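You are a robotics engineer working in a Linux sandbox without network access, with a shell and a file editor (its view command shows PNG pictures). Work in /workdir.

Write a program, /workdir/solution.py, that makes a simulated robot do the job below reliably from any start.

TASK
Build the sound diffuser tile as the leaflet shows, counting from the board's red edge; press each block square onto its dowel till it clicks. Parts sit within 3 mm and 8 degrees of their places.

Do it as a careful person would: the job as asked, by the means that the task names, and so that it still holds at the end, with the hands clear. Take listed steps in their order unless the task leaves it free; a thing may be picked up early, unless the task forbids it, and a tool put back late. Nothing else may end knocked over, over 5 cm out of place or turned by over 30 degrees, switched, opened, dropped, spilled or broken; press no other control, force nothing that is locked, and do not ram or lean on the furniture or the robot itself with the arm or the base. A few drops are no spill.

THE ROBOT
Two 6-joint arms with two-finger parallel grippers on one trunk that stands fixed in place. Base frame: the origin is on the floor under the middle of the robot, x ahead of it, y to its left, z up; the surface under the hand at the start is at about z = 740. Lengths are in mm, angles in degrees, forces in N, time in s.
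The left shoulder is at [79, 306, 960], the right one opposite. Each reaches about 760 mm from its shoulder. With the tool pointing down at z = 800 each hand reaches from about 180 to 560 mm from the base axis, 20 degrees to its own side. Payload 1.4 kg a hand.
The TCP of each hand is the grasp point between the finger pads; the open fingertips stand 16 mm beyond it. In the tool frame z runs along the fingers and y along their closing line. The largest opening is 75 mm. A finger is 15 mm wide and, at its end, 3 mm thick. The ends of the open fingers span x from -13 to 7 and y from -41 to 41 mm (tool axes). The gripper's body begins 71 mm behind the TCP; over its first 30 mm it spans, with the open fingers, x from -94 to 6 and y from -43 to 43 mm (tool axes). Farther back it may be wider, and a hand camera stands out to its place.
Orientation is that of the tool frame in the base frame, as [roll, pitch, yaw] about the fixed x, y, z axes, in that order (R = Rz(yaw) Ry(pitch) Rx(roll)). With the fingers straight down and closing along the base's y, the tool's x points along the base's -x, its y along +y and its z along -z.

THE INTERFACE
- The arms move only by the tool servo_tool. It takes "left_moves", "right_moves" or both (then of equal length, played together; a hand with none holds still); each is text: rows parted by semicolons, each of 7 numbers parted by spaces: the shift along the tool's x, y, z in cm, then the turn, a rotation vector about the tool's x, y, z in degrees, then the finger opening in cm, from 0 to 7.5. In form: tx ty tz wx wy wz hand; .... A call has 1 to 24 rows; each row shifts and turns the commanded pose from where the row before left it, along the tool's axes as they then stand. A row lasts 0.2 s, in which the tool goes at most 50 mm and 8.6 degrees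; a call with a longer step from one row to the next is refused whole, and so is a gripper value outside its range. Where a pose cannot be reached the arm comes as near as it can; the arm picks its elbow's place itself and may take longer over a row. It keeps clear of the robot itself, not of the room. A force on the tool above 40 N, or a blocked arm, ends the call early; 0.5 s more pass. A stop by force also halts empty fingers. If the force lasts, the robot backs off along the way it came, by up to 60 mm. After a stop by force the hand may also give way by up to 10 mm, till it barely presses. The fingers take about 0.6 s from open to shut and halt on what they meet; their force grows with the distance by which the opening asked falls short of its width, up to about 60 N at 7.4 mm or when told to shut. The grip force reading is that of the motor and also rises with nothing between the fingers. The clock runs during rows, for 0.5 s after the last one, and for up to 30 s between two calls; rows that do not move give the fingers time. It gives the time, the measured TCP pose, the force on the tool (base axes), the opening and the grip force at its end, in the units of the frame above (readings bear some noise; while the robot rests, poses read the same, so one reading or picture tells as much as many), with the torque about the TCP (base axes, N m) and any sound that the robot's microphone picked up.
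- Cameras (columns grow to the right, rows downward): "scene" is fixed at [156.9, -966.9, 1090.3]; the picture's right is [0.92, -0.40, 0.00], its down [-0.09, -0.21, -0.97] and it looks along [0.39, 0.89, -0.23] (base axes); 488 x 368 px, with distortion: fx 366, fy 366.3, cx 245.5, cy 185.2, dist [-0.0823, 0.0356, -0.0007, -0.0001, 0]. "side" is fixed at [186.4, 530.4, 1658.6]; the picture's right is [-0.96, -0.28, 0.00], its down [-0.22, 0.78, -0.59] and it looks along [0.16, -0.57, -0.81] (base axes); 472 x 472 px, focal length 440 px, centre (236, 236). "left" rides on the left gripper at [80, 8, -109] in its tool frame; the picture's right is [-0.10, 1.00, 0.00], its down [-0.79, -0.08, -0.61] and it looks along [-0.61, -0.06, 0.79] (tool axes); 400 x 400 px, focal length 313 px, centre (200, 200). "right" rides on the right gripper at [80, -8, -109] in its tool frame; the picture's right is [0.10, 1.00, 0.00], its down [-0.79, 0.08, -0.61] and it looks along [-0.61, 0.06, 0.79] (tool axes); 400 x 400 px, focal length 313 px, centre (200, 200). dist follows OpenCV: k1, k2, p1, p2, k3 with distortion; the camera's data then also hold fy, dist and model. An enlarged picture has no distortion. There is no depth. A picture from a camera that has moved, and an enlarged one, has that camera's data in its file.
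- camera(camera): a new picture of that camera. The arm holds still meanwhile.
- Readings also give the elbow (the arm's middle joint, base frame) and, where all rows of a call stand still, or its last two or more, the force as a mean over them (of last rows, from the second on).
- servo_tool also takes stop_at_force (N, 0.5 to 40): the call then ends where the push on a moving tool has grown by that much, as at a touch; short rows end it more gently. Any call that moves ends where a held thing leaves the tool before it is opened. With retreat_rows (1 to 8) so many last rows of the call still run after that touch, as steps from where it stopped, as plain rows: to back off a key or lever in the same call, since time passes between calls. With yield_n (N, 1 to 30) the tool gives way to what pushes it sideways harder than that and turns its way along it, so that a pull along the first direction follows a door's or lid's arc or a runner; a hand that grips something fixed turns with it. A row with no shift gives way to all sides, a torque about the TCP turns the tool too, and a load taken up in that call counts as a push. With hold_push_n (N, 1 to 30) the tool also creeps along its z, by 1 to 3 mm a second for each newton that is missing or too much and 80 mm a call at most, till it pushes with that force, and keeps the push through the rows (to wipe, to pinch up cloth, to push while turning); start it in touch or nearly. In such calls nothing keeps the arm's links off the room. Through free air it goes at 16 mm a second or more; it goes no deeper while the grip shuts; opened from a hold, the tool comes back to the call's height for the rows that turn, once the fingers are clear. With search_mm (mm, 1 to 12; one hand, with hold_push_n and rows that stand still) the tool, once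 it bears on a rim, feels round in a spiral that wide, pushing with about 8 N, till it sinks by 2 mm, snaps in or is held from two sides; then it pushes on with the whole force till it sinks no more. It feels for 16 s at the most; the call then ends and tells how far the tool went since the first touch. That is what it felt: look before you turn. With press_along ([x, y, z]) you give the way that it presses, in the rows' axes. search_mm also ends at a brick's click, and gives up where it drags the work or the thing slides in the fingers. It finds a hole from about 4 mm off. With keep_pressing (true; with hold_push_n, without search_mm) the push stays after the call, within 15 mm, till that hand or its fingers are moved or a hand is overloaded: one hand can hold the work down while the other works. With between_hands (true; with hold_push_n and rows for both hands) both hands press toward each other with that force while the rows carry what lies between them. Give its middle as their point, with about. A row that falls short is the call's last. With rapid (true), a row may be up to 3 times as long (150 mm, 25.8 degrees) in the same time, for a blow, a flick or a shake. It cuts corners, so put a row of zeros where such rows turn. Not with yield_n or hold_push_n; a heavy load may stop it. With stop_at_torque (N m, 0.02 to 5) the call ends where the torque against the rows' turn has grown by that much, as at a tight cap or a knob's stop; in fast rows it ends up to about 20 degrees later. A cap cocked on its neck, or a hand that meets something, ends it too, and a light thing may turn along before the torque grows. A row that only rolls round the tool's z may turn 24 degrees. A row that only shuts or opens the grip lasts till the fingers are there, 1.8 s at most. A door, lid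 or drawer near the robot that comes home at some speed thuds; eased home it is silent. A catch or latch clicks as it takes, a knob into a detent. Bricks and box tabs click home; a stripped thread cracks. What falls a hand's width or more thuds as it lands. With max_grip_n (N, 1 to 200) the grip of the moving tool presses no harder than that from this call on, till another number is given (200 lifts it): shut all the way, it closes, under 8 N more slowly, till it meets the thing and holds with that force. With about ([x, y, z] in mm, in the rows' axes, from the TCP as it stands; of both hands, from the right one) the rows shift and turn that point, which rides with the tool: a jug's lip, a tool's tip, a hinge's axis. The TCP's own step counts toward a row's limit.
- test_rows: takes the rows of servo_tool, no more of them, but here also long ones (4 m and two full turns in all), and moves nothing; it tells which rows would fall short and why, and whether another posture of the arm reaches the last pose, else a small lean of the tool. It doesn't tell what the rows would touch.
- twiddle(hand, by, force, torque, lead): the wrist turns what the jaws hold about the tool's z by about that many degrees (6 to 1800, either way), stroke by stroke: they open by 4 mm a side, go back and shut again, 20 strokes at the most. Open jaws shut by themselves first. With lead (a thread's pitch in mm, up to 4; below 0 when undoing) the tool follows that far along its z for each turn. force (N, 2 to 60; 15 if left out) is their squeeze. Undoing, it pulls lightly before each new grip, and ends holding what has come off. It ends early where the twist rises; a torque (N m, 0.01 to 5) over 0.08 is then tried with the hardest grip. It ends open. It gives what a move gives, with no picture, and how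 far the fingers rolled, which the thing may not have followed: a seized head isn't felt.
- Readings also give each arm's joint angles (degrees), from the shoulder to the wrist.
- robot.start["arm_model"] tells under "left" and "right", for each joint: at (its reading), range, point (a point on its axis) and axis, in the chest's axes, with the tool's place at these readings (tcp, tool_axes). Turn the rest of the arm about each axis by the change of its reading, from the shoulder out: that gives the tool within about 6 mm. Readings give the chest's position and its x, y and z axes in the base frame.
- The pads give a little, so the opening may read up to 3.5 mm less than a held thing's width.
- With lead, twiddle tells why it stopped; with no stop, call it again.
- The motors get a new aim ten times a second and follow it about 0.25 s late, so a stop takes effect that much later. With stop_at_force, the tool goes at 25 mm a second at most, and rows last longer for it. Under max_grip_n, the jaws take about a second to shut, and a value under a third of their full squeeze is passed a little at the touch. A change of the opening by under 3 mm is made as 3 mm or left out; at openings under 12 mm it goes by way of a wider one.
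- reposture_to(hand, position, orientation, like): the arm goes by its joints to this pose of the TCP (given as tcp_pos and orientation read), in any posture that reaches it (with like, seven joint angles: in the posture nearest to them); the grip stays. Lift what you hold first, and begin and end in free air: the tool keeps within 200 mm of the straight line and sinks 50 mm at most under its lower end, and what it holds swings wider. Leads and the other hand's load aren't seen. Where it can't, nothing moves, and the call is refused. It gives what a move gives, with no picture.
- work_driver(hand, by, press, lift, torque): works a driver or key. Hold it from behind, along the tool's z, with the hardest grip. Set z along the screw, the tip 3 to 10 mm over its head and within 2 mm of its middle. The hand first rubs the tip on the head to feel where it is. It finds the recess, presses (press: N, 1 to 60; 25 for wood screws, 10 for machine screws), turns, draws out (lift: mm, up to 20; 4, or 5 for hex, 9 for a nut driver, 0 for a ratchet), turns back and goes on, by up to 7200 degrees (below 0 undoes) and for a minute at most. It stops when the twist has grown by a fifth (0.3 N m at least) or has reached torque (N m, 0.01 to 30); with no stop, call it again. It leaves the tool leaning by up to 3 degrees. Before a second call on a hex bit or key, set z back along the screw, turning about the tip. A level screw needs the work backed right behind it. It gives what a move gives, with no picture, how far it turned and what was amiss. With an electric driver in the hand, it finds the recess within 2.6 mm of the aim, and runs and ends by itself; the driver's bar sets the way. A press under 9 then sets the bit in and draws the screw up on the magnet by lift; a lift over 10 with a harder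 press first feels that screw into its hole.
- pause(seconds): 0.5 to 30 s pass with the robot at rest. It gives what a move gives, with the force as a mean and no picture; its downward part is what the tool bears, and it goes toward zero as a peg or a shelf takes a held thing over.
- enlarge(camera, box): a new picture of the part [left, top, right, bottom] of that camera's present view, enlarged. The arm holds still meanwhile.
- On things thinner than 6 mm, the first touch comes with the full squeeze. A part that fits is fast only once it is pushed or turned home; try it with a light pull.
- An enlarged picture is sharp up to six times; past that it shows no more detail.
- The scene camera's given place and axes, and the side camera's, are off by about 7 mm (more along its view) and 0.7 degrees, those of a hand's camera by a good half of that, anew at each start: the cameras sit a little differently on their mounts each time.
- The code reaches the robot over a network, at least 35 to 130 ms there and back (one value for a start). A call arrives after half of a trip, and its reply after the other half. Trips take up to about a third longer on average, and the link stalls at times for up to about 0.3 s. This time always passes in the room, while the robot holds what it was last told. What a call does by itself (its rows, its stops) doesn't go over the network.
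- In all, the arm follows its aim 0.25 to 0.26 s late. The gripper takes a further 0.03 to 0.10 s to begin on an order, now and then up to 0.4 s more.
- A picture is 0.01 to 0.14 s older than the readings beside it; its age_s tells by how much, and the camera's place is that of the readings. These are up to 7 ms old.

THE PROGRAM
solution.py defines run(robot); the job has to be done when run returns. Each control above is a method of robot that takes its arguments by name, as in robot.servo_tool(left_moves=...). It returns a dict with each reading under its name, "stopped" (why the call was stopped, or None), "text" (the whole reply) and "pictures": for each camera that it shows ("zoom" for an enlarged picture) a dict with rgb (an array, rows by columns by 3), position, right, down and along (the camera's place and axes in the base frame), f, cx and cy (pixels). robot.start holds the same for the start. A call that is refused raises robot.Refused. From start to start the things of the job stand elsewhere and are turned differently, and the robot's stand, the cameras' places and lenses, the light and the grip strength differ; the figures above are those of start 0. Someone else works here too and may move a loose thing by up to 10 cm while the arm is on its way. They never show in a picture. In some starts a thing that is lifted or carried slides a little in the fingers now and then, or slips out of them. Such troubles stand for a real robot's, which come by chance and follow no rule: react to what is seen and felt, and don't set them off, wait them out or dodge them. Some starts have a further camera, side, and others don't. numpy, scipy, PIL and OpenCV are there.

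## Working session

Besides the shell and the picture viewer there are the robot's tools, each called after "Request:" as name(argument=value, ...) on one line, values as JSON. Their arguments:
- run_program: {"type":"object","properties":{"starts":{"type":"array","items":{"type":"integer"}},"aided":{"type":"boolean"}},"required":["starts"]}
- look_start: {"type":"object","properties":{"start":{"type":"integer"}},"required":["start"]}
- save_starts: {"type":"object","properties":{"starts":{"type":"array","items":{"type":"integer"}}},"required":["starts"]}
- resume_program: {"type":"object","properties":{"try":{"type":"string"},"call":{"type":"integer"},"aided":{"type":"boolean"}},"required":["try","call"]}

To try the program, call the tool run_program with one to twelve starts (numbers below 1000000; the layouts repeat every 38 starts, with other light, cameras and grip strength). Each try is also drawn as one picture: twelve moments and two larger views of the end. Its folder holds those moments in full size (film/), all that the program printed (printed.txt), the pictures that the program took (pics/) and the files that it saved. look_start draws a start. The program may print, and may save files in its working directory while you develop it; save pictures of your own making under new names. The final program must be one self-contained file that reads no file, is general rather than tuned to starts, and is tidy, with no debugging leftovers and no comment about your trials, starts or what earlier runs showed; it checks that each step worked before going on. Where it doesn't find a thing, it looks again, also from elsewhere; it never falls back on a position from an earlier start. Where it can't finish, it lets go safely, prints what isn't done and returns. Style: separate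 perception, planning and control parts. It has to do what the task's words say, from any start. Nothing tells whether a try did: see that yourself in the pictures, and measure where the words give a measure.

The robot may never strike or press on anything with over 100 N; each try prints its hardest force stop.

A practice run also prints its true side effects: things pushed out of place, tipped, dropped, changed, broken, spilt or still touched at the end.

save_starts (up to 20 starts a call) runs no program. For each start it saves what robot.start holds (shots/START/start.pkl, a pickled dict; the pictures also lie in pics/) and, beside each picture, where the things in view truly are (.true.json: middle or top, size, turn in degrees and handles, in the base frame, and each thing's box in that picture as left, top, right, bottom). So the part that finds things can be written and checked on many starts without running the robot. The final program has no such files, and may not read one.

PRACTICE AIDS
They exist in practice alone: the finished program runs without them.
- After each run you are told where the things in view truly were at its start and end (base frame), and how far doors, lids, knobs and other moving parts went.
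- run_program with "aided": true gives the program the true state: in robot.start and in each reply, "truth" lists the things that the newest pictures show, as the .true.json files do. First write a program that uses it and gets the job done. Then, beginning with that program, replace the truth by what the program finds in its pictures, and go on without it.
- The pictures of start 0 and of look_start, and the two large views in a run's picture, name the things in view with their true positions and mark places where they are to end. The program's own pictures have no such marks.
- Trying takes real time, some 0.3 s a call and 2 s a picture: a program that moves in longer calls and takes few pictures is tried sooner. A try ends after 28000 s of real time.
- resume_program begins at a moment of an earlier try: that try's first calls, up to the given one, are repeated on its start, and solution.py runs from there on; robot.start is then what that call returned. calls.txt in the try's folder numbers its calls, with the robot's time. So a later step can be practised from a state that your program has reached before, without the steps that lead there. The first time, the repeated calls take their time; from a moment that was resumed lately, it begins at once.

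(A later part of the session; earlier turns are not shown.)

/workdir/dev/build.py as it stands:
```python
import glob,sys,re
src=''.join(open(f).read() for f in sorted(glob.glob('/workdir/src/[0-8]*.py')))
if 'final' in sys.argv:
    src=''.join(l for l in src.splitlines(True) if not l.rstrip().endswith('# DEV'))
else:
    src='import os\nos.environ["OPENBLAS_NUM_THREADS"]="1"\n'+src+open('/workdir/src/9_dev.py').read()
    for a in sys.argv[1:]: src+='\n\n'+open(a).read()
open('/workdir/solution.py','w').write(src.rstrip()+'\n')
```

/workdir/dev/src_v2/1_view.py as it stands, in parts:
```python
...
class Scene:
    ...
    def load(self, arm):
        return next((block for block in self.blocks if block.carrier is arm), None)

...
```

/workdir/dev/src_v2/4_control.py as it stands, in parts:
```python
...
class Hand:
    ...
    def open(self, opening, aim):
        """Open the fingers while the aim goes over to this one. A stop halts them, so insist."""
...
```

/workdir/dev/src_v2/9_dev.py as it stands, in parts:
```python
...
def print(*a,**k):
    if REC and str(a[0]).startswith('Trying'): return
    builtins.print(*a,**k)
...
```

```bash
cd /workdir && cat src/4_control.py; grep -vE "^(board|guess)" runs/041_start11408/log.txt | grep -nE "TRANSFER|SETBACK|MOVED|NOTE|SLID|!!|HOME" | tail -60; sed -n 415,426p runs/041_start11408/calls.txt | cut -c1-600
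```

```text
# ======================================================================================
# Control
# ======================================================================================

MOST_ROWS = 24
DITHER = np.radians([0.6, -0.8, 0.8, 1.5, 1.5, 1.5])  # a little over the joints' dead bands
TREMBLE = DITHER * [[1], [-1]]
JIGGLE = np.r_[TREMBLE, TREMBLE * (-1, 1, 1, 1, -1, -1)]


class Setback(Exception):
    """A step went wrong; the job looks again and goes on from what it finds."""


def dithered(postures, shares, pattern=TREMBLE):
    """The postures with a shake laid over them, which keeps friction from holding joints back."""
    return [joints + share * shake
            for joints, share, shake in zip(postures, shares, itertools.cycle(pattern))]


class Hand:
    """Moves one arm along postures, and keeps its readings."""

    def __init__(self, robot, arm):
        self.robot, self.arm, self.side = robot, arm, arm.side
        self.reply = robot.start
        self.aim, self.opening = self.joints, FULL_OPENING
        self.clicks = 0  # heard while this hand moved, less the pops of blocks that came off again
        self.anchor()

    @property
    def joints(self):
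        return self.arm.solve(read_tool_pose(self.reply, self.side))

    @property
    def tool(self):
        return self.arm.true_tool(self.joints)

    @property
    def width(self):
        return self.reply[self.side + "_grip_width"]

    @property
    def holding(self):
        return self.opening == 0 and self.width > BLOCK_WIDTH - 5

    def listen(self, reply):
        for line in reply["text"].splitlines():
            if line.startswith("heard"):
                self.clicks += line.count("snap") + line.count("click") - line.count("pop")
        return reply

    def picture(self):
        reply = self.listen(self.robot.camera(camera=self.side))
        return View(self.arm, reply["pictures"][self.side], self.width)

    def anchor(self):
        """Make the present pose the commanded one, from which rows count."""
        self.aim = self.joints
        position, orientation, like = (list(self.reply[f"{self.side}_{name}"])
                                       for name in ("tcp_pos", "orientation", "joint angles"))
        try:
            self.reply = self.listen(self.robot.reposture_to(
                hand=self.side, position=position, orientation=orientation, like=like))
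        except self.robot.Refused:
            self.rest(0.5)

    def rest(self, seconds):
        self.reply = self.listen(self.robot.pause(seconds=seconds))

    def play(self, way, opening=None, pace=45.0, may_stop=False):
        """Pass through the postures, one to a row unless that would be more than pace mm."""
        loaded = self.holding and not opening
        self.opening = self.opening if opening is None else opening
        postures = self.paced(np.clip(way, JOINT_LOW, JOINT_HIGH), pace)
        for first in range(0, len(postures), MOST_ROWS):
            trouble = self.send(postures[first:first + MOST_ROWS])
            if trouble:
                self.anchor()
            if loaded and not self.holding:
                raise Setback(f"the block slipped from the {self.side} hand")
            if trouble and may_stop:
                return
            if trouble:
                raise Setback(f"the {self.side} arm {trouble}")

    def send(self, postures):
        """Play one call's rows; returns what kept the arm from following them, or None."""
        poses = [self.arm.links(joints)[-1] for joints in (self.aim, *postures)]
        steps = [to_step(inverse(a) @ b) for a, b in zip(poses, poses[1:])]
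        rows = [(*step[:3] / 10, *np.degrees(step[3:]), self.opening / 10) for step in steps]
        text = ";".join(" ".join(f"{value:.5f}" for value in row) for row in rows)
        try:
            self.reply = self.listen(self.robot.servo_tool(**{self.side + "_moves": text}))
        except self.robot.Refused:
            return "refused a move"
        self.aim = postures[-1]
        if "out of reach" in self.reply["text"] or "short by" in self.reply["text"]:
            return "fell short of its aim"
        return "was stopped" if self.reply["stopped"] else None

    def paced(self, way, pace):
        """The way from the present aim, cut into rows of at most pace mm."""
        postures, last = [], self.aim
        for goal in way:
            poses = [self.arm.links(joints)[-1] for joints in np.linspace(last, goal, 7)]
            steps = np.array([to_step(inverse(a) @ b) for a, b in zip(poses, poses[1:])])
            count = 6 * max(np.linalg.norm(steps[:, :3], axis=1).max() / pace,
                            np.linalg.norm(steps[:, 3:], axis=1).max() / np.radians(7.5))
            postures += list(np.linspace(last, goal, int(count) + 2)[1:])
            last = goal
        return postures

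    def travel(self, way, opening=None):
        """Follow a way of postures, dwelling at its corners, and come to rest at its end."""
        postures = [self.aim] + self.paced(np.repeat(way, 2, axis=0)[:-1], 38.0)
        easing = [0.3 * postures[-2] + 0.7 * postures[-1]]
        self.play(postures[1:-1] + easing + [way[-1]] * 2, opening)

    def line(self, start, goal, pace):
        """Postures, after the start, that take the tool straight to the goal pose."""
        shift = start[:3, 3] - goal[:3, 3]
        count = int(np.linalg.norm(shift) / pace) + 1
        return [self.arm.joints_for(shifted(goal, shift * (1 - index / count)))
                for index in range(1, count + 1)]

    def slide(self, goal, pace=15.0, shake=0.0, opening=None):
        """Move the tool in a straight line."""
        postures = self.paced(self.line(self.arm.true_tool(self.aim), goal, pace), 2 * pace)
        if shake:
            shares = [shake] * len(postures) + [0.6 * shake, 0.3 * shake, 0.0]
            postures = dithered(postures + [self.arm.joints_for(goal)] * 3, shares)
        self.play(postures, opening)

    def settle(self, goal, point, tolerance, trim=(0.0, 0.0, 0.0)):
        """Bring a point of the tool frame to rest over its place at the goal pose. The trim is
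        the shift of the aim that makes up for the arm's trailing; returns its new value."""
        for attempt in range(7):
            miss = transform(self.tool, point) - transform(goal, point)
            trim = trim - (0.4 if attempt else 0.3) * miss
            if max(np.hypot(*miss[:2]), 0.7 * abs(miss[2])) < tolerance * (1 + (attempt / 5) ** 2):
                log("   settle", attempt, miss, trim)  # DEV
                return trim
            if np.linalg.norm(miss) > 16:
                break
            joints = self.arm.joints_for(shifted(goal, trim))
            self.play(dithered([joints] * 6, (1.0, 0.85, 0.65, 0.45, 0.2, 0.0)))
        log("NOTE settle", attempt, miss)  # DEV
        raise Setback(f"the {self.side} hand doesn't come to its aim")

    def push(self, pose, forces, shake):
        """Bear down on what stops the tool at this pose, with one force to a row, jiggling."""
        aims = [pushing_aim(self.arm, pose, force) for force in forces]
        self.play(dithered(aims, [shake] * (len(aims) - 1) + [0.0], JIGGLE), may_stop=True)

    def ease(self, pose, force):
        self.play([pushing_aim(self.arm, pose, force)], pace=12.0, may_stop=True)

    def shut(self):
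        self.play([self.aim] * 2, 0.0)

    def open(self, opening, aim):
        """Open the fingers while the aim goes over to this one. A stop halts them, so insist."""
        for _ in range(3):
            self.play(np.linspace(self.aim, aim, 3), opening, may_stop=True)
            if self.width > opening - 4:
                return
        raise Setback(f"the {self.side} hand doesn't open")


2:TRANSFER 120.0 59 beige block [376.6 130.6] right [102.  22.] (0, 1) [93.8 22. ]
12:   HOME
13:TRANSFER 160.8 79 beige block [ 306.8 -154.9] right [-36.5   8. ] (1, 0) [93.8  8. ]
26:   HOME
27:TRANSFER 209.3 105 beige block [337.2 244.3] right [48.8 34. ] (2, 3) [93.7 34. ]
28:MOVED 109 219.2 beige block [381.0, 200.0, 755.0] -137.0 0
30:NOTE retake 38 112
33:SETBACK 235.3 117 the beige block isn't where it was
38:TRANSFER 247.8 127 beige block [517.1 124.2] left [-59.5   8. ] [316.  44.] [-90.   8.]
44:TRANSFER 284.5 142 beige block [315.4  43.6] right [90.  8.] (2, 3) [3.7 8. ]
55:   HOME
56:TRANSFER 333.2 167 beige block [379.9 212.5] left [-136.8    0. ] [316.  44.] [-150.    0.]
63:TRANSFER 367.2 184 beige block [316.4  43.8] right [29.6 15. ] (3, 2) [93.5 15. ]
78:   HOME
79:TRANSFER 423.1 214 orange block [311.7 168.8] right [54.2 15. ] (0, 3) [93.7 15. ]
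89:   HOME
90:TRANSFER 468.0 238 orange block [ 308.7 -279.3] right [70.3  8. ] (1, 2) [93.6  8. ]
106:   HOME
107:TRANSFER 520.5 269 orange block [ 440.9 -293.4] right [ 8.2 22. ] (2, 0) [ 3.7 22. ]
122:   HOME
123:TRANSFER 569.2 296 orange block [652.  189.5] left [-12.7  40. ] (3, 1) [ 3.8 40. ]
139:!! 329 632.0 None ["left hand out of reach, approached as far as the arm can: row 1 (row 1: the arm can't take that pose from this posture; short by 0.0 mm and 4.0 degrees)"]
140:   HOME
141:TRANSFER 634.5 331 purple block [567.1 192.9] left [-85.7  34. ] (0, 0) [ 3.9 34. ]
146:SLID 89 341 [  0.1  -2.2 -27.4] [-7.5 -0.3  0.9]
148:NOTE aside purple block [315.6 144.6 829.8]
154:TRANSFER 684.5 354 purple block [421.   62.4] right [28.3 22. ] (0, 0) [ 3.5 22. ]
159:SLID 96 365 [ 1.4  0.  -5.2] [-0.1 -3.  -0.6]
169:   HOME
170:TRANSFER 744.4 382 purple block [ 504.7 -297. ] right [-10.6   8. ] (1, 3) [3.4 8. ]
188:   HOME
189:TRANSFER 799.3 413 purple block [313.9 143.9] right [51.1 15. ] (2, 2) [93.3 15. ]
195:MOVED 421 812.6 purple block [64.0, 232.0, 86.0] -139.0 114
196:!! 421 812.6 stopped in row 6 (right hand): the held thing left the tool; the commanded pose is now the measured one ['heard: thud', 'stopped in row 6 (right hand): the held thing left the tool; the commanded pose is now the measured one']
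197:MOVED 422 813.3 purple block [159.0, 512.0, 24.0] 178.0 88
198:!! 422 813.3 None ['heard: thud']
199:SETBACK 813.3 422 the block slipped from the right hand
200:MOVED 423 814.1 purple block [163.0, 510.0, 19.0] 173.0 90
415 803.5 s camera
416 804.9 s servo_tool
417 806.5 s servo_tool
418 806.6 s camera
419 808.9 s servo_tool
420 810.2 s servo_tool
421 812.6 s servo_tool
422 813.3 s reposture_to
423 814.1 s servo_tool
424 815.7 s servo_tool
425 816.4 s servo_tool
426 821.9 s servo_tool
```

```bash
cd /workdir && ls runs/041_start11408 | head -30; ls runs/041_start11408/pics | wc -l; cat src/9_dev.py; cat dev/show.py; sed -n 1,200p runs/041_start11408/log.txt | grep -n "" | sed -n '186,210p' | cut -c1-250
```

```text
calls.txt
dump
film
film.png
log.txt
pics
printed.txt
solution.py
290


import pickle, time
np.set_printoptions(precision=1, suppress=True, linewidth=200)
cv2.setNumThreads(1)
REC=None
import builtins
def log(*a):
    if REC: builtins.print(*a,file=REC.file,flush=True)
    else: builtins.print(*a,flush=True)
def print(*a,**k):
    if REC and str(a[0]).startswith('Trying'): return
    builtins.print(*a,**k)
def clock(): return REC.clock if REC else 0
class Recorder:
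    def __init__(s,robot):
        global REC; REC=s
        s.robot=robot; s.start=robot.start; s.Refused=robot.Refused; s.file=open('log.txt','w'); s.clock=0; s.n=0; s.k=0; s.pics={}; s.last=None
        os.makedirs('dump',exist_ok=True)
    known=None; tcp=[]; held=[]
    def monitor(s,r):
        if 'left_tcp_pos' in r: s.held=s.tcp; s.tcp=[np.array(r[k+'_tcp_pos']) for k in SIDES if 20<r[k+'_grip_width']<50]
        T=r.get('truth') or []
        if s.known is None: s.known=list(s.start.get('truth') or [])
        for t in T:
            c=np.array(t['centre'])
            if any(k['name']==t['name'] and np.linalg.norm(c-k['centre'])<3.5 and abs(k['tilt']-t['tilt'])<4 for k in s.known): continue
            s.known.append(t)
            if not any(np.linalg.norm(c-p)<60 for p in s.tcp+s.held) or 'board' in t['name']: log('MOVED',s.n,s.clock,t['name'],t['centre'],t['yaw'],t['tilt'])
    def __getattr__(s,name):
        def call(**kw):
            s.n+=1
            try: r=getattr(s.robot,name)(**kw)
            except s.Refused as e: log('!! refused',s.n,name,e); raise
            s.clock=r.get('clock',s.clock)
            s.reply=r; s.monitor(r)
            if name=='camera': s.last=r
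            else:
                extra=[l for l in r['text'].split('\n') if l and l!='heard: snap' and not l.startswith(('left_','right_','left joints','right joints','chest','clock','stops so far','head pan'))]
                if extra or r['stopped']: log('!!',s.n,s.clock,r['stopped'],extra)
            return r
        return call
def truth_of(b,view):
    P=b.pose(view.tool); T=[t for t in view.truth or [] if t['name'].startswith(b.kind if isinstance(b,Block) else 'dowel')]
    return min(T,key=lambda t:np.linalg.norm(t['centre']-P[:3,3])) if T else None
def state(scene):
    nm=lambda c: None if c is None else 'board' if c is scene.board else c.side
    return dict(cov=scene.covariance.copy(),plan=scene.plan,dowels=scene.board and scene.board.dowels,arms={k:(a.errors.copy(),a.neutral,a.mount) for k,a in scene.arms.items()},
        bodies=[(getattr(b,'kind',type(b).__name__),b.local,nm(b.carrier),b.slot,getattr(b,'cell',None)) for b in scene.bodies])
def load_dump(path):
    d=pickle.load(open(path,'rb')); S=d['state']; sc=Scene(pickle.load(open('/workdir/shots/0/start.pkl','rb')))
    sc.covariance=S['cov']; sc.plan=S['plan']
    for k,a in sc.arms.items(): a.errors,a.neutral,a.mount=S['arms'][k]
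    for kind,local,c,slot,cell in S['bodies']:
        if kind=='Board': b=sc.board=Board(local); b.dowels=S['dowels']
        elif kind=='Leaflet': b=sc.leaflet=Leaflet(local)
        else: b=Block(kind,local); b.cell=cell
        b.slot=slot; b.carrier=sc.board if c=='board' else sc.arms.get(c); sc.bodies.append(b)
    v=View(sc.arms[d['side']],d['picture'],d['opening']); v.truth=d['truth']; v.tool,v.camera=d['poses']
    return sc,v
def dump(tag,scene,view,sightings=None):
    if not REC: return
    L=scene.load(view.arm)
    if L and tag=='before': REC.grip=L.local
    if L and tag=='after':
        d=to_step(inverse(REC.grip)@L.local)
        if np.linalg.norm(d[:3])>2.5 or np.linalg.norm(d[3:])>.04: log('SLID',REC.k,REC.n,d[:3],np.degrees(d[3:]))
    if tag!='after':
        REC.k+=1
        pickle.dump(dict(state=state(scene),picture=view.picture,side=view.arm.side,opening=view.opening,truth=view.truth,poses=(view.tool,view.camera)),open('dump/%03d_%s.pkl'%(REC.k,tag),'wb'))
    for b,s in (sightings or {}).items():
        if s.doubtful:
            t=truth_of(b,view) if not isinstance(b,Leaflet) else None
            log('   see',REC.k,'call',REC.n,'BAD' if s.bad else 'ok' if s.good else 'weak',getattr(b,'kind',type(b).__name__),'held' if isinstance(b.carrier,ArmModel) else getattr(b,'cell',''),b.pose(view.tool)[:3,3],s.area,'%.2f'%s.colour,s.marks,'%.2f'%s.edges,t and (t['centre'],t['tilt']))

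def overlay(scene, view, scale=1):
    im=cv2.resize(view.rgb[...,::-1].astype(np.uint8),None,fx=scale,fy=scale,interpolation=cv2.INTER_CUBIC)
    b=scene.present(view)
    m=EdgeMatch(view,b,b,view.opening>70) if b else None
    if m and len(m.point):
        m.search(2*m.slack)
        for p,ok in zip(m.pixel,(m.weight>0)&(abs(m.misses())<m.slack)):
            cv2.circle(im,tuple(np.rint(((p+.5)*scale-.5)*16).astype(int).tolist()),16,(0,255,0) if ok else (255,0,255),-1,cv2.LINE_AA,4)
    return im
PAL=np.array([(120,200,230),(0,120,255),(200,0,150),(50,50,50),(0,0,220),(0,160,0),(255,255,255)],np.float32)
def classes(view): return (view.colours@PAL*(0.5+0.5*view.free[...,None])).astype(np.uint8)
def sheet(ims,cols,name='/workdir/view/a.png'):
    ims=list(ims)
    while len(ims)%cols: ims.append(ims[0]*0)
    cv2.imwrite(name,np.vstack([np.hstack(ims[i:i+cols]) for i in range(0,len(ims),cols)]))
import sys,glob; sys.path.insert(0,'/workdir')
from solution import *
run=glob.glob(f'/workdir/runs/{sys.argv[1]}')[0]; ims=[]; cl='c' in sys.argv; big=2 if 'big' in sys.argv else 1
for k in sys.argv[2:]:
    if not k.isdigit(): continue
    f=glob.glob(run+'/dump/%03d_*'%int(k))[0]; sc,v=load_dump(f)
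    if 'raw' not in sys.argv: S=sc.observe(v)
    im=overlay(sc,v,big); cv2.putText(im,k,(5,390*big),0,.7,(0,255,255),2); ims.append(im)
    if cl: ims.append(cv2.resize(classes(v),None,fx=big,fy=big))
sheet(ims,min(len(ims),4//big))
186:   sight [ 3.   1.2 18.6] tile 131 0.96
187:   settle 1 [-0.8  0.2  0.2] [ 2.8 -1.7  3. ]
188:   thread 4.0 [-2.   0.3 -0.6]
189:   pressed 21.0 True [1.0, -0.8, 21.5] [ 0.7  1.5 -0.8]
190:!! 329 632.0 None ["left hand out of reach, approached as far as the arm can: row 1 (row 1: the arm can't take that pose from this posture; short by 0.0 mm and 4.0 degrees)"]
191:   HOME
192:TRANSFER 634.5 331 purple block [567.1 192.9] left [-85.7  34. ] (0, 0) [ 3.9 34. ]
193:   settle 0 [ 0.3 -0.2 -1.6] [-0.1  0.1  0.5]
194:   settle 0 [ 0.8  0.7 -2. ] [-0.3 -0.2  1.1]
195:   settle 0 [-0.2 -0.5  2.1] [-0.3 -0.   0.5]
196:load 347 199 [14.3  0.2 22.5 -0.4 -4.7 -0.4]
197:SLID 89 341 [  0.1  -2.2 -27.4] [-7.5 -0.3  0.9]
198:   destination tile 180 0.91
199:NOTE aside purple block [315.6 144.6 829.8]
200:   settle 0 [-0.8  0.4  0.4] [ 0.2 -0.1 -0.1]
```

```bash
cd /workdir && ls runs/041_start11408/dump | sed -n '85,120p' | tr '\n' ' '; python3 - <<'E'
import pickle,glob,numpy as np
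for k in range(89,115):
    f=glob.glob(f'/workdir/runs/041_start11408/dump/{k:03d}_*')[0]
    d=pickle.load(open(f,'rb'))
    T=[(np.round(t['centre']).tolist(),t['yaw'],t['tilt']) for t in d['truth'] or [] if t['name'].startswith('purple') and t['centre'][0]<360]
    B=[(np.round(b[1][:3,3]).tolist(),np.round(b[1][:3,2],2).tolist(),b[2]) for b in d['state']['bodies'] if b[0]=='purple' and b[2]!='board']
    print(k,f[-12:],d['side'],T,B)
E
python3 dev/show.py 041_start11408 110 111 112 113 raw
```

```text
085_before.pkl 086_before.pkl 087_before.pkl 088_before.pkl 089_before.pkl 090_hint.pkl 091_hint.pkl 092_hint.pkl 093_hint.pkl 094_before.pkl 095_before.pkl 096_before.pkl 097_before.pkl 098_before.pkl 099_before.pkl 100_before.pkl 101_before.pkl 102_before.pkl 103_before.pkl 104_before.pkl 105_before.pkl 106_before.pkl 107_before.pkl 108_before.pkl 109_hint.pkl 110_hint.pkl 111_hint.pkl 112_hint.pkl 113_stuck.pkl 114_before.pkl 115_before.pkl 116_before.pkl 117_before.pkl 89 9_before.pkl left [] [([8.0, 0.0, 21.0], [-0.56, 0.0, -0.83], 'left'), ([421.0, 62.0, 780.0], [0.0, 0.0, 1.0], None), ([504.0, -297.0, 780.0], [0.0, -0.0, 1.0], None)]
90 090_hint.pkl left [([316.0, 131.0, 780.0], -39.0, 0)] [([421.0, 62.0, 780.0], [0.0, 0.0, 1.0], None), ([504.0, -297.0, 780.0], [0.0, -0.0, 1.0], None)]
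91 091_hint.pkl left [([316.0, 131.0, 780.0], -39.0, 0)] [([421.0, 63.0, 780.0], [0.0, 0.0, 1.0], None), ([504.0, -297.0, 780.0], [0.0, -0.0, 1.0], None)]
92 092_hint.pkl left [([316.0, 131.0, 780.0], -39.0, 0)] [([421.0, 63.0, 780.0], [0.0, 0.0, 1.0], None), ([505.0, -297.0, 780.0], [0.0, -0.0, 1.0], None)]
93 093_hint.pkl left [([316.0, 131.0, 780.0], -39.0, 0)] [([421.0, 62.0, 780.0], [0.0, 0.0, 1.0], None), ([505.0, -297.0, 780.0], [0.0, -0.0, 1.0], None)]
94 4_before.pkl right [([316.0, 131.0, 780.0], -39.0, 0)] [([421.0, 62.0, 780.0], [0.0, 0.0, 1.0], None), ([505.0, -297.0, 780.0], [0.0, -0.0, 1.0], None), ([315.0, 144.0, 780.0], [-0.01, -0.01, 1.0], None)]
95 5_before.pkl right [([316.0, 131.0, 780.0], -39.0, 0)] [([421.0, 63.0, 780.0], [0.0, 0.0, 1.0], None), ([505.0, -297.0, 780.0], [0.0, -0.0, 1.0], None), ([314.0, 144.0, 780.0], [-0.0, -0.0, 1.0], None)]
96 6_before.pkl right [([316.0, 131.0, 780.0], -39.0, 0)] [([6.0, 0.0, 20.0], [-0.38, 0.0, -0.93], 'right'), ([505.0, -297.0, 780.0], [0.0, -0.0, 1.0], None), ([314.0, 144.0, 780.0], [-0.0, -0.0, 1.0], None)]
97 7_before.pkl right [([316.0, 131.0, 780.0], -39.0, 0)] [([7.0, 0.0, 26.0], [-0.33, 0.0, -0.94], 'right'), ([505.0, -297.0, 780.0], [0.0, -0.0, 1.0], None), ([314.0, 144.0, 780.0], [-0.0, -0.0, 1.0], None)]
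98 8_before.pkl right [([316.0, 131.0, 780.0], -39.0, 0)] [([7.0, 0.0, 26.0], [-0.32, -0.0, -0.95], 'right'), ([505.0, -297.0, 780.0], [0.0, -0.0, 1.0], None), ([314.0, 144.0, 780.0], [-0.0, -0.0, 1.0], None)]
99 9_before.pkl right [([316.0, 131.0, 780.0], -39.0, 0)] [([7.0, 0.0, 26.0], [-0.33, 0.0, -0.95], 'right'), ([505.0, -297.0, 780.0], [0.0, -0.0, 1.0], None), ([314.0, 144.0, 780.0], [-0.0, -0.0, 1.0], None)]
100 0_before.pkl right [([316.0, 131.0, 780.0], -39.0, 0)] [([505.0, -297.0, 780.0], [0.0, -0.0, 1.0], None), ([314.0, 144.0, 780.0], [-0.0, -0.0, 1.0], None)]
101 1_before.pkl right [([316.0, 131.0, 780.0], -39.0, 0)] [([504.0, -297.0, 780.0], [0.0, -0.0, 1.0], None), ([314.0, 144.0, 780.0], [-0.0, -0.0, 1.0], None)]
102 2_before.pkl right [([316.0, 131.0, 780.0], -39.0, 0)] [([4.0, 0.0, 39.0], [-0.14, -0.0, -0.99], 'right'), ([314.0, 144.0, 780.0], [-0.0, -0.0, 1.0], None)]
103 3_before.pkl right [([316.0, 131.0, 780.0], -39.0, 0)] [([4.0, 0.0, 40.0], [-0.14, -0.0, -0.99], 'right'), ([314.0, 144.0, 780.0], [-0.0, -0.0, 1.0], None)]
104 4_before.pkl right [([316.0, 131.0, 780.0], -39.0, 0)] [([3.0, 0.0, 40.0], [-0.16, 0.0, -0.99], 'right'), ([314.0, 144.0, 780.0], [-0.0, -0.0, 1.0], None)]
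105 5_before.pkl right [([316.0, 131.0, 780.0], -39.0, 0)] [([3.0, 0.0, 41.0], [-0.16, -0.0, -0.99], 'right'), ([314.0, 144.0, 780.0], [-0.0, -0.0, 1.0], None)]
106 6_before.pkl right [([316.0, 131.0, 780.0], -39.0, 0)] [([3.0, 0.0, 41.0], [-0.16, -0.01, -0.99], 'right'), ([314.0, 144.0, 780.0], [-0.0, -0.0, 1.0], None)]
107 7_before.pkl right [([316.0, 131.0, 780.0], -39.0, 0)] [([314.0, 144.0, 780.0], [-0.0, -0.0, 1.0], None)]
108 8_before.pkl right [([316.0, 131.0, 780.0], -39.0, 0)] [([315.0, 145.0, 779.0], [-0.0, -0.0, 1.0], None)]
109 109_hint.pkl left [([163.0, 510.0, 19.0], 173.0, 90)] []
110 110_hint.pkl left [([163.0, 510.0, 19.0], 173.0, 90)] []
111 111_hint.pkl left [([163.0, 510.0, 19.0], 173.0, 90)] []
112 112_hint.pkl left [([163.0, 510.0, 19.0], 173.0, 90)] []
113 13_stuck.pkl left [([163.0, 510.0, 19.0], 173.0, 90)] []
114 4_before.pkl left [([163.0, 510.0, 19.0], 173.0, 90)] []
```

View /workdir/view/a.png

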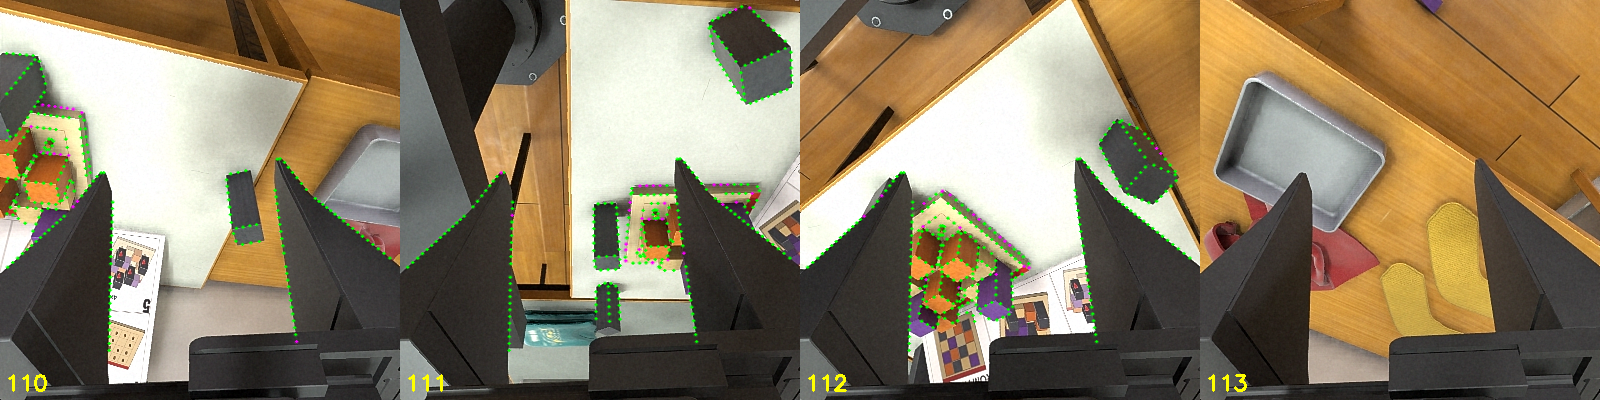

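```bash
cd /workdir && python3 dev/show.py 041_start11408 90 93 107 108 raw; sed -n '410,424p' runs/041_start11408/calls.txt; grep -l "left the tool" runs/0[2-4]*/log.txt | wc -l; grep -h -B3 -A4 "left the tool" runs/03[5-9]*/log.txt runs/04*/log.txt | grep -vE "^(board|guess|hole)" | cut -c1-150 | head -120
```

```text
410 794.8 s servo_tool
411 796.6 s servo_tool
412 798.0 s servo_tool
413 799.3 s servo_tool
414 803.4 s servo_tool
415 803.5 s camera
416 804.9 s servo_tool
417 806.5 s servo_tool
418 806.6 s camera
419 808.9 s servo_tool
420 810.2 s servo_tool
421 812.6 s servo_tool
422 813.3 s reposture_to
423 814.1 s servo_tool
424 815.7 s servo_tool
14
   settle 0 [-0.4  0.1  0.6] [ 0.1 -0.  -0.2]
   settle 0 [-0.1 -0.8  0.7] [ 0.   0.2 -0.2]
MOVED 133 245.8 beige block [384.0, -281.0, 79.0] -47.0 76
!! 133 245.8 stopped in row 10 (right hand): the held thing left the tool; the commanded pose is now the measured one ['heard: thud, thud, thud, thud'
MOVED 134 246.5 beige block [445.0, -408.0, 20.0] -155.0 87
SETBACK 246.5 134 the block slipped from the right hand
--
   see 126 call 515 weak Board  [404.8 -48.4 750. ] 3213 0.85 54 0.48 ([405.0, -47.0, 756.0], 0)
   destination tile 148 0.70
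MOVED 516 969.0 grey block [449.0, -259.0, 766.0] 58.0 90
!! 516 969.0 stopped in row 4 (right hand): the held thing left the tool; the commanded pose is now the measured one ['heard: thud', 'stopped in row 4
MOVED 517 969.7 grey block [457.0, -245.0, 759.0] 57.0 90
SETBACK 969.7 517 the block slipped from the right hand
--
TRANSFER 857.5 449 grey block [555.2 174.4] left [ 6.2 15. ] (3, 0) [-0. 15.]
   settle 0 [-2.6  0.9  0.3] [ 0.8 -0.3 -0.1]
   settle 0 [ 0.4 -0.7  1.8] [-0.1  0.2 -0.5]
!! 458 876.5 stopped in row 6 (left hand): the held thing left the tool; the commanded pose is now the measured one ['stopped in row 6 (left hand): th
SETBACK 877.3 459 the block slipped from the left hand
--
TRANSFER 789.8 407 grey block [ 216.7 -176.5] right [-0.3  8. ] (1, 1) [90.4  8. ]
   settle 0 [-1.8  2.   0.3] [ 0.5 -0.6 -0.1]
   settle 1 [-0.6  0.9  1.1] [ 0.3 -1.1 -0.8]
!! 416 807.7 stopped in row 6 (right hand): the held thing left the tool; the commanded pose is now the measured one ['stopped in row 6 (right hand): 
SETBACK 808.6 417 the block slipped from the right hand
--
   settle 0 [ 2.3 -1.7  3.8] [-0.7  0.5 -1.1]
   settle 0 [ 1.5 -0.1  3.3] [-1.2  0.5 -2.1]
   settle 0 [-1.3  0.6  0. ] [-0.8  0.4 -2.1]
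!! 478 907.3 stopped in row 7 (right hand): the held thing left the tool; the commanded pose is now the measured one ['stopped in row 7 (right hand): 
SETBACK 908.1 479 the block slipped from the right hand
--
   settle 0 [-1.5 -0.3 -1.6] [0.6 0.6 1. ]
   settle 0 [ 1.1 -0.1  2.4] [0.3 0.6 0.3]
MOVED 421 812.6 purple block [64.0, 232.0, 86.0] -139.0 114
!! 421 812.6 stopped in row 6 (right hand): the held thing left the tool; the commanded pose is now the measured one ['heard: thud', 'stopped in row 6
MOVED 422 813.3 purple block [159.0, 512.0, 24.0] 178.0 88
!! 422 813.3 None ['heard: thud']
SETBACK 813.3 422 the block slipped from the right hand
MOVED 423 814.1 purple block [163.0, 510.0, 19.0] 173.0 90
--
   settle 0 [-1.4  0.7  4.1] [ 0.4 -0.2 -1.2]
   settle 1 [-0.2  1.5 -1. ] [ 1.3 -0.8 -1.7]
   settle 0 [-1.2  0.8 -2. ] [ 1.6 -1.  -1.1]
!! 172 347.2 stopped in row 5 (right hand): the held thing left the tool; the commanded pose is now the measured one ['stopped in row 5 (right hand): 
SETBACK 348.0 173 the block slipped from the right hand
--
   settle 1 [ 0.4 -0.1 -1.9] [-1.7  0.6 -0.7]
   settle 0 [1.3 0.4 0.8] [-2.1  0.5 -0.9]
MOVED 326 624.9 purple block [569.0, 184.0, 780.0] -164.0 179
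!! 326 624.9 stopped in row 8 (left hand): the held thing left the tool; the commanded pose is now the measured one ['stopped in row 8 (left hand): th
SETBACK 625.6 327 the block slipped from the left hand
```

View /workdir/view/a.png

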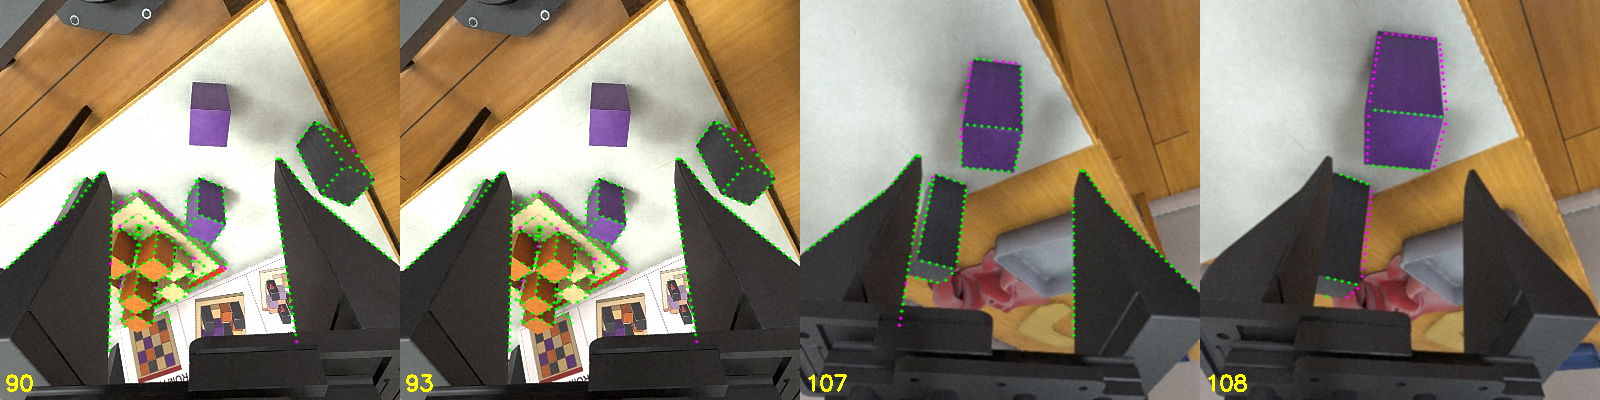

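```bash
cd /workdir && python3 dev/build.py final && cmp solution.py dev/final_v2.py; wc solution.py; sed -n 1,330p solution.py
```

```text
  2499  13545 119620 solution.py
"""Build the sound diffuser tile: read the leaflet, then press every block onto its dowel.

The parts, in order: geometry, robot model, perception, planning, control, the job.
Lengths are in mm, angles in radians unless a name or a comment says degrees.
"""
import functools
import itertools
from collections import Counter, namedtuple

import cv2
import numpy as np
from scipy.linalg import block_diag
from scipy.spatial.transform import Rotation

TABLE_Z = 740.0
BLOCK_WIDTH = 38.0
BLOCK_HEIGHTS = {"beige": 30.0, "orange": 55.0, "purple": 80.0, "grey": 105.0}  # leaflet's order
BOARD_SIZE = (200.0, 200.0, 20.0)  # the red edge lies at the board's +y
RED_WIDTH = 13.4
PITCH = 40.0
DOWEL_RADIUS, DOWEL_HEIGHT = 4.0, 12.0
CELLS = list(itertools.product(range(4), range(4)))  # (row from the red edge, column)
LEAFLET_SIZE = (420.0, 297.0, 4.0)
LEAFLET_LEAN = np.radians(30.0)
PLAN_MIDDLE, PLAN_SCALE = (127.5, -85.5), 0.52  # the leaflet's view "from above"


# ======================================================================================
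# Geometry
# ======================================================================================

def rot_x(angle):
    c, s = np.cos(angle), np.sin(angle)
    return np.array([[1.0, 0, 0], [0, c, -s], [0, s, c]])


def rot_y(angle):
    c, s = np.cos(angle), np.sin(angle)
    return np.array([[c, 0, s], [0, 1.0, 0], [-s, 0, c]])


def rot_z(angle):
    c, s = np.cos(angle), np.sin(angle)
    return np.array([[c, -s, 0], [s, c, 0], [0, 0, 1.0]])


def make_pose(position=(0, 0, 0), rotation=None):
    pose = np.eye(4)
    pose[:3, 3] = position
    if rotation is not None:
        pose[:3, :3] = rotation
    return pose


def inverse(pose):
    back = pose[:3, :3].T
    return make_pose(-back @ pose[:3, 3], back)


def from_step(step):
    """The pose given by a shift and a rotation vector."""
    return make_pose(step[:3], cv2.Rodrigues(np.array(step[3:6], float))[0])


def to_step(pose):
    return np.r_[pose[:3, 3], Rotation.from_matrix(pose[:3, :3]).as_rotvec()]


def shifted(pose, shift):
    return make_pose(pose[:3, 3] + shift, pose[:3, :3])


def raised(pose, height):
    return shifted(pose, (0, 0, height))


def transform(pose, points):
    return np.asarray(points, float) @ pose[:3, :3].T + pose[:3, 3]


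def adjoint(pose):
    """Carries a small motion given in the pose's own axes over to the base frame."""
    result = np.zeros((6, 6))
    result[:3, :3] = result[3:, 3:] = pose[:3, :3]
    result[:3, 3:] = np.cross(pose[:3, 3], pose[:3, :3].T).T
    return result


def unit(vectors):
    return vectors / np.maximum(np.linalg.norm(vectors, axis=-1, keepdims=True), 1e-9)


def spread(mm, degrees):
    """Standard deviations of a pose, each given as one number or per axis."""
    return np.r_[np.broadcast_to(mm, 3), np.radians(np.broadcast_to(degrees, 3))]


def box_corners(size):
    return np.array(list(itertools.product((-0.5, 0.5), repeat=3))) * size


def top_of(pose, size):
    return pose[2, 3] + abs(pose[2, :3]) @ size / 2


def foot_of(pose, size):
    return 2 * pose[2, 3] - top_of(pose, size)


def aligned(pose, direction):
    """The pose turned by the least angle that lays one of its axes along the direction."""
    axis = max((sign * axis for axis in pose[:3, :3].T for sign in (-1, 1)),
               key=lambda axis: axis @ direction)
    turn = unit(np.cross(axis, direction)) * np.arccos(min(1.0, axis @ direction))
    return make_pose(pose[:3, 3], Rotation.from_rotvec(turn).as_matrix() @ pose[:3, :3])


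def resting_pose(pose, size):
    """The nearest pose at which a block rests on the table."""
    pose = aligned(pose, (0, 0, 1))
    return raised(pose, TABLE_Z - foot_of(pose, size))


def displacement(body, first, second):
    """How far the body's corners move, at most, from one pose to another."""
    return np.linalg.norm(transform(second - first, box_corners(body.size)), axis=1).max()


def cell_point(cell, height=0.0):
    """The middle of a cell, so high over the board's top, in the board's axes."""
    row, column = cell
    return np.array([(column - 1.5) * PITCH, (1.5 - row) * PITCH, BOARD_SIZE[2] / 2 + height])


# ======================================================================================
# Robot model
# ======================================================================================

SIDES = {"left": 1.0, "right": -1.0}
TOOL_DOWN = np.diag([-1.0, 1.0, -1.0])
# Joint angles count from the posture with the upper arm upright and the tool straight down.
# The elbow is kept well short of straight, where the arm strays from its readings.
JOINT_LOW = np.radians([-147, -87, -58, -177, -87, -117])
JOINT_HIGH = np.radians([147, 117, 84, -3, 87, 117])
LEAST_TRUE_ELBOW = np.radians(-66)  # for the tool's true pose, which may lie beyond the one read
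JOINT_STIFFNESS = np.array([80.0, 80.0, 80.0, 10.0, 10.0, 10.0]) * 1000  # N mm per radian
FLEX = 0.17  # mm per newton that the arm bends unread
UPPER_ARM, FOREARM, WRIST_DROP = 264.0, (245.0, 0.0, 60.0), 74.0
WRIST_IN_TOOL = np.array([-44.0, 0.0, -166.3])
ELBOW_BEND = np.arctan2(FOREARM[0], FOREARM[2])  # from straight, at a joint angle of zero
PLATFORM = (make_pose((35, 0, 826)), np.array([250.0, 860.0, 72.0]))  # that the arms stand on
FULL_OPENING = 75.0
FINGER_FRONT = 6.5
# A finger's cross sections in the tool frame: z, rear x, inner and outer y beyond the pad.
FINGER_SECTIONS = np.array([(16.0, -6.5, 0.0, 2.5), (-10.5, -28.0, 0.7, 7.3),
                            (-36.0, -54.0, 2.4, 17.9), (-52.0, -94.0, 4.0, 24.5),
                            (-72.0, -94.0, 4.0, 24.5)])


def finger_corners(sign, opening, section):
    z, rear, inner, outer = section
    return np.array([(x, sign * (opening / 2 + y), z) for x, y in
                     ((FINGER_FRONT, inner), (FINGER_FRONT, outer), (rear, outer), (rear, inner))])


def tool_rotation(yaw, tilt):
    """Fingers leaning by tilt toward the direction yaw; the closing line stays level."""
    return rot_z(yaw) @ rot_y(-tilt) @ TOOL_DOWN


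def read_tool_pose(reply, side):
    rotation = Rotation.from_euler("xyz", reply[side + "_orientation"], degrees=True)
    return make_pose(reply[side + "_tcp_pos"], rotation.as_matrix())


def read_camera_pose(picture):
    u, _, v = np.linalg.svd(np.array([picture["right"], picture["down"], picture["along"]]).T)
    return make_pose(picture["position"], u @ v)


class ArmModel:
    """An arm's kinematics, and the errors between its readings and where it truly is.

    The errors are joint offsets, the place of the arm's foot, the camera's seat on the
    tool and the play of the joints, six numbers each. The scene's filter estimates them.
    """
    OFFSETS, FOOT, SEAT, PLAY = (slice(i, i + 6) for i in range(0, 24, 6))
    PRIOR = np.r_[np.radians([0.7, 0.8, 0.8, 4, 4, 4]), spread(60.0, 0.7), spread(4.5, 0.35),
                  np.radians([0.06, 0.08, 0.1, 0.17, 0.17, 0.13])]

    def __init__(self, side, start):
        self.side, self.sign = side, SIDES[side]
        self.foot = make_pose((60.0, 300.0 * self.sign, round(start["chest position"][2])))
        self.mount = (inverse(read_tool_pose(start, side))
                      @ read_camera_pose(start["pictures"][side]))
        self.errors = np.zeros(24)
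        self.neutral = None

    def links(self, joints):
        """The frames of the six joints and of the tool."""
        steps = (((0, 0, 0), rot_z(joints[0])), ((20, 0, 0), rot_y(joints[1])),
                 ((0, 0, UPPER_ARM), rot_y(joints[2])), (FOREARM, rot_y(joints[3])),
                 ((0, 0, -WRIST_DROP), rot_x(joints[4])), ((0, 0, 0), rot_z(joints[5])),
                 (WRIST_IN_TOOL, TOOL_DOWN))
        frames = [self.foot]
        for position, rotation in steps:
            frames.append(frames[-1] @ make_pose(position, rotation))
        return frames[1:]

    def solve(self, pose, least_bend=0.0):
        """The joint angles at which the readings give this pose, or the nearest ones."""
        wrist = transform(pose, WRIST_IN_TOOL) - self.foot[:3, 3]
        swing = np.arctan2(wrist[1], wrist[0])
        m = rot_z(-swing) @ pose[:3, :3] @ TOOL_DOWN
        pitch = np.arctan2(m[0, 2], m[2, 2])
        out = np.hypot(wrist[0], wrist[1]) - 20 + WRIST_DROP * np.sin(pitch)
        up = wrist[2] + WRIST_DROP * np.cos(pitch)
        fore = np.hypot(FOREARM[0], FOREARM[2])
        cosine = (out ** 2 + up ** 2 - UPPER_ARM ** 2 - fore ** 2) / (2 * UPPER_ARM * fore)
        bend = max(np.arccos(min(1.0, max(-1.0, cosine))), least_bend)
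        shoulder = np.arctan2(out, up) - np.arctan2(fore * np.sin(bend),
                                                    UPPER_ARM + fore * np.cos(bend))
        elbow = bend - ELBOW_BEND
        return np.array([swing, shoulder, elbow, pitch - shoulder - elbow,
                         np.arcsin(min(1.0, max(-1.0, -m[1, 2]))), np.arctan2(m[1, 0], m[1, 1])])

    def reserve(self, true_pose):
        """How far the joints are from their ends at this pose, in degrees; the elbow's count half."""
        joints = self.joints_for(true_pose)
        elbow = min(joints[2] - JOINT_LOW[2], self.solve(true_pose)[2] - LEAST_TRUE_ELBOW)
        return np.degrees(min(elbow / 2, np.min(joints - JOINT_LOW), np.min(JOINT_HIGH - joints)))

    def reaches(self, true_pose, reserve=0.1):
        return self.reserve(true_pose) >= reserve

    def prior_covariance(self):
        """Whatever the errors are, they all but cancel at the tool's point in the home posture."""
        home = make_pose((330, 270 * self.sign, 950), TOOL_DOWN)
        rows = (adjoint(inverse(home)) @ self.error_motions(self.solve(home))[0])[:3]
        rows[:, self.PLAY] = 0
        return np.linalg.inv(np.diag(self.PRIOR ** -2) + rows.T @ rows / 3.5 ** 2)

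    def _foot_error(self):
        error = from_step(self.errors[self.FOOT])
        error[:3, 3] += self.foot[:3, 3] - error[:3, :3] @ self.foot[:3, 3]
        return error

    def true_links(self, joints):
        error = self._foot_error()
        return [error @ frame for frame in
                self.links(joints + self.errors[self.OFFSETS] + self.errors[self.PLAY])]

    def true_tool(self, joints):
        return self.true_links(joints)[-1]

    def true_mount(self):
        return from_step(self.errors[self.SEAT]) @ self.mount

    def joints_for(self, true_pose):
        """The joint readings at which the tool truly has this pose, or is stretched toward it."""
        offsets = self.errors[self.OFFSETS] + self.errors[self.PLAY]
        least_bend = ELBOW_BEND + JOINT_LOW[2] + offsets[2]
        return self.solve(inverse(self._foot_error()) @ true_pose, least_bend) - offsets

    def joint_motions(self, joints):
        """Columns: the motion of the tool, in the base frame, per radian of each joint."""
        frames = self.true_links(joints)
        axes = np.array([frame[:3, axis] for frame, axis in zip(frames, (2, 1, 1, 1, 0, 2))])
        return np.c_[np.cross([frame[:3, 3] for frame in frames[:6]], axes), axes].T

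    def error_motions(self, joints):
        """How the tool and the camera move with each of the errors."""
        by_joint = self.joint_motions(joints)
        tool = np.c_[by_joint, adjoint(self.foot), np.zeros((6, 6)), by_joint]
        camera = tool.copy()
        camera[:, self.SEAT] = adjoint(self.true_tool(joints))
        return tool, camera

    def lead(self, joints, point, force):
        """How far the soft joints' aims must lead for the tool to exert a force at a point."""
        wrench = np.r_[force, np.cross(point, force)]
        return wrench @ self.joint_motions(joints) / JOINT_STIFFNESS


# ======================================================================================
# Perception
# ======================================================================================

COLOURS = ("beige", "orange", "purple", "grey", "red", "dowel", "pale")
BEIGE, ORANGE, PURPLE, GREY, RED, DOWEL, PALE = range(len(COLOURS))
TAKEN_FOR = {BEIGE: DOWEL, ORANGE: DOWEL, PURPLE: GREY, GREY: GREY}  # in mirrored light
OUTLINE, CREASE, THIN_LINE, SHEEN = range(4)
GRAZING = 0.35  # a face seen more obliquely than this sine mirrors the table and loses its colour

Marks = namedtuple("Marks", "point along outward colour form length")
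Hits = namedtuple("Hits", "body depth facing")


def ramp(values, low, high):
    return np.clip((values - low) / (high - low), 0.0, 1.0)


class View:
    """One picture of a hand camera, with its pixels sorted into the colours of the job."""

    def __init__(self, arm, picture, opening):
        self.arm, self.opening = arm, opening
        self.rgb = np.asarray(picture["rgb"], np.float32)
        self.size = np.array(self.rgb.shape[1::-1])
        self.focal = picture["f"]
        self.middle = np.array([picture["cx"], picture["cy"]]) - 0.5
        self.joints = arm.solve(read_camera_pose(picture) @ inverse(arm.mount))
        self.place()
        gripper = self._gripper_mask()
        margin = 2 * int(self.focal / 90) + 1
        self.free = cv2.dilate(gripper, np.ones((margin, margin), np.uint8)) == 0
        self.colours = self._sort_colours(gripper)
        self.free &= ~self._platform_mask()

    def place(self):
        """Take the true poses of the tool and the camera from the arm's model."""
        self.tool = self.arm.true_tool(self.joints)
        self.camera = self.tool @ self.arm.true_mount()

    def to_camera(self, points):
        return (points - self.camera[:3, 3]) @ self.camera[:3, :3]

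    def project(self, points):
        seen = self.to_camera(points)
        return seen[..., :2] / np.maximum(seen[..., 2:], 1.0) * self.focal + self.middle
```

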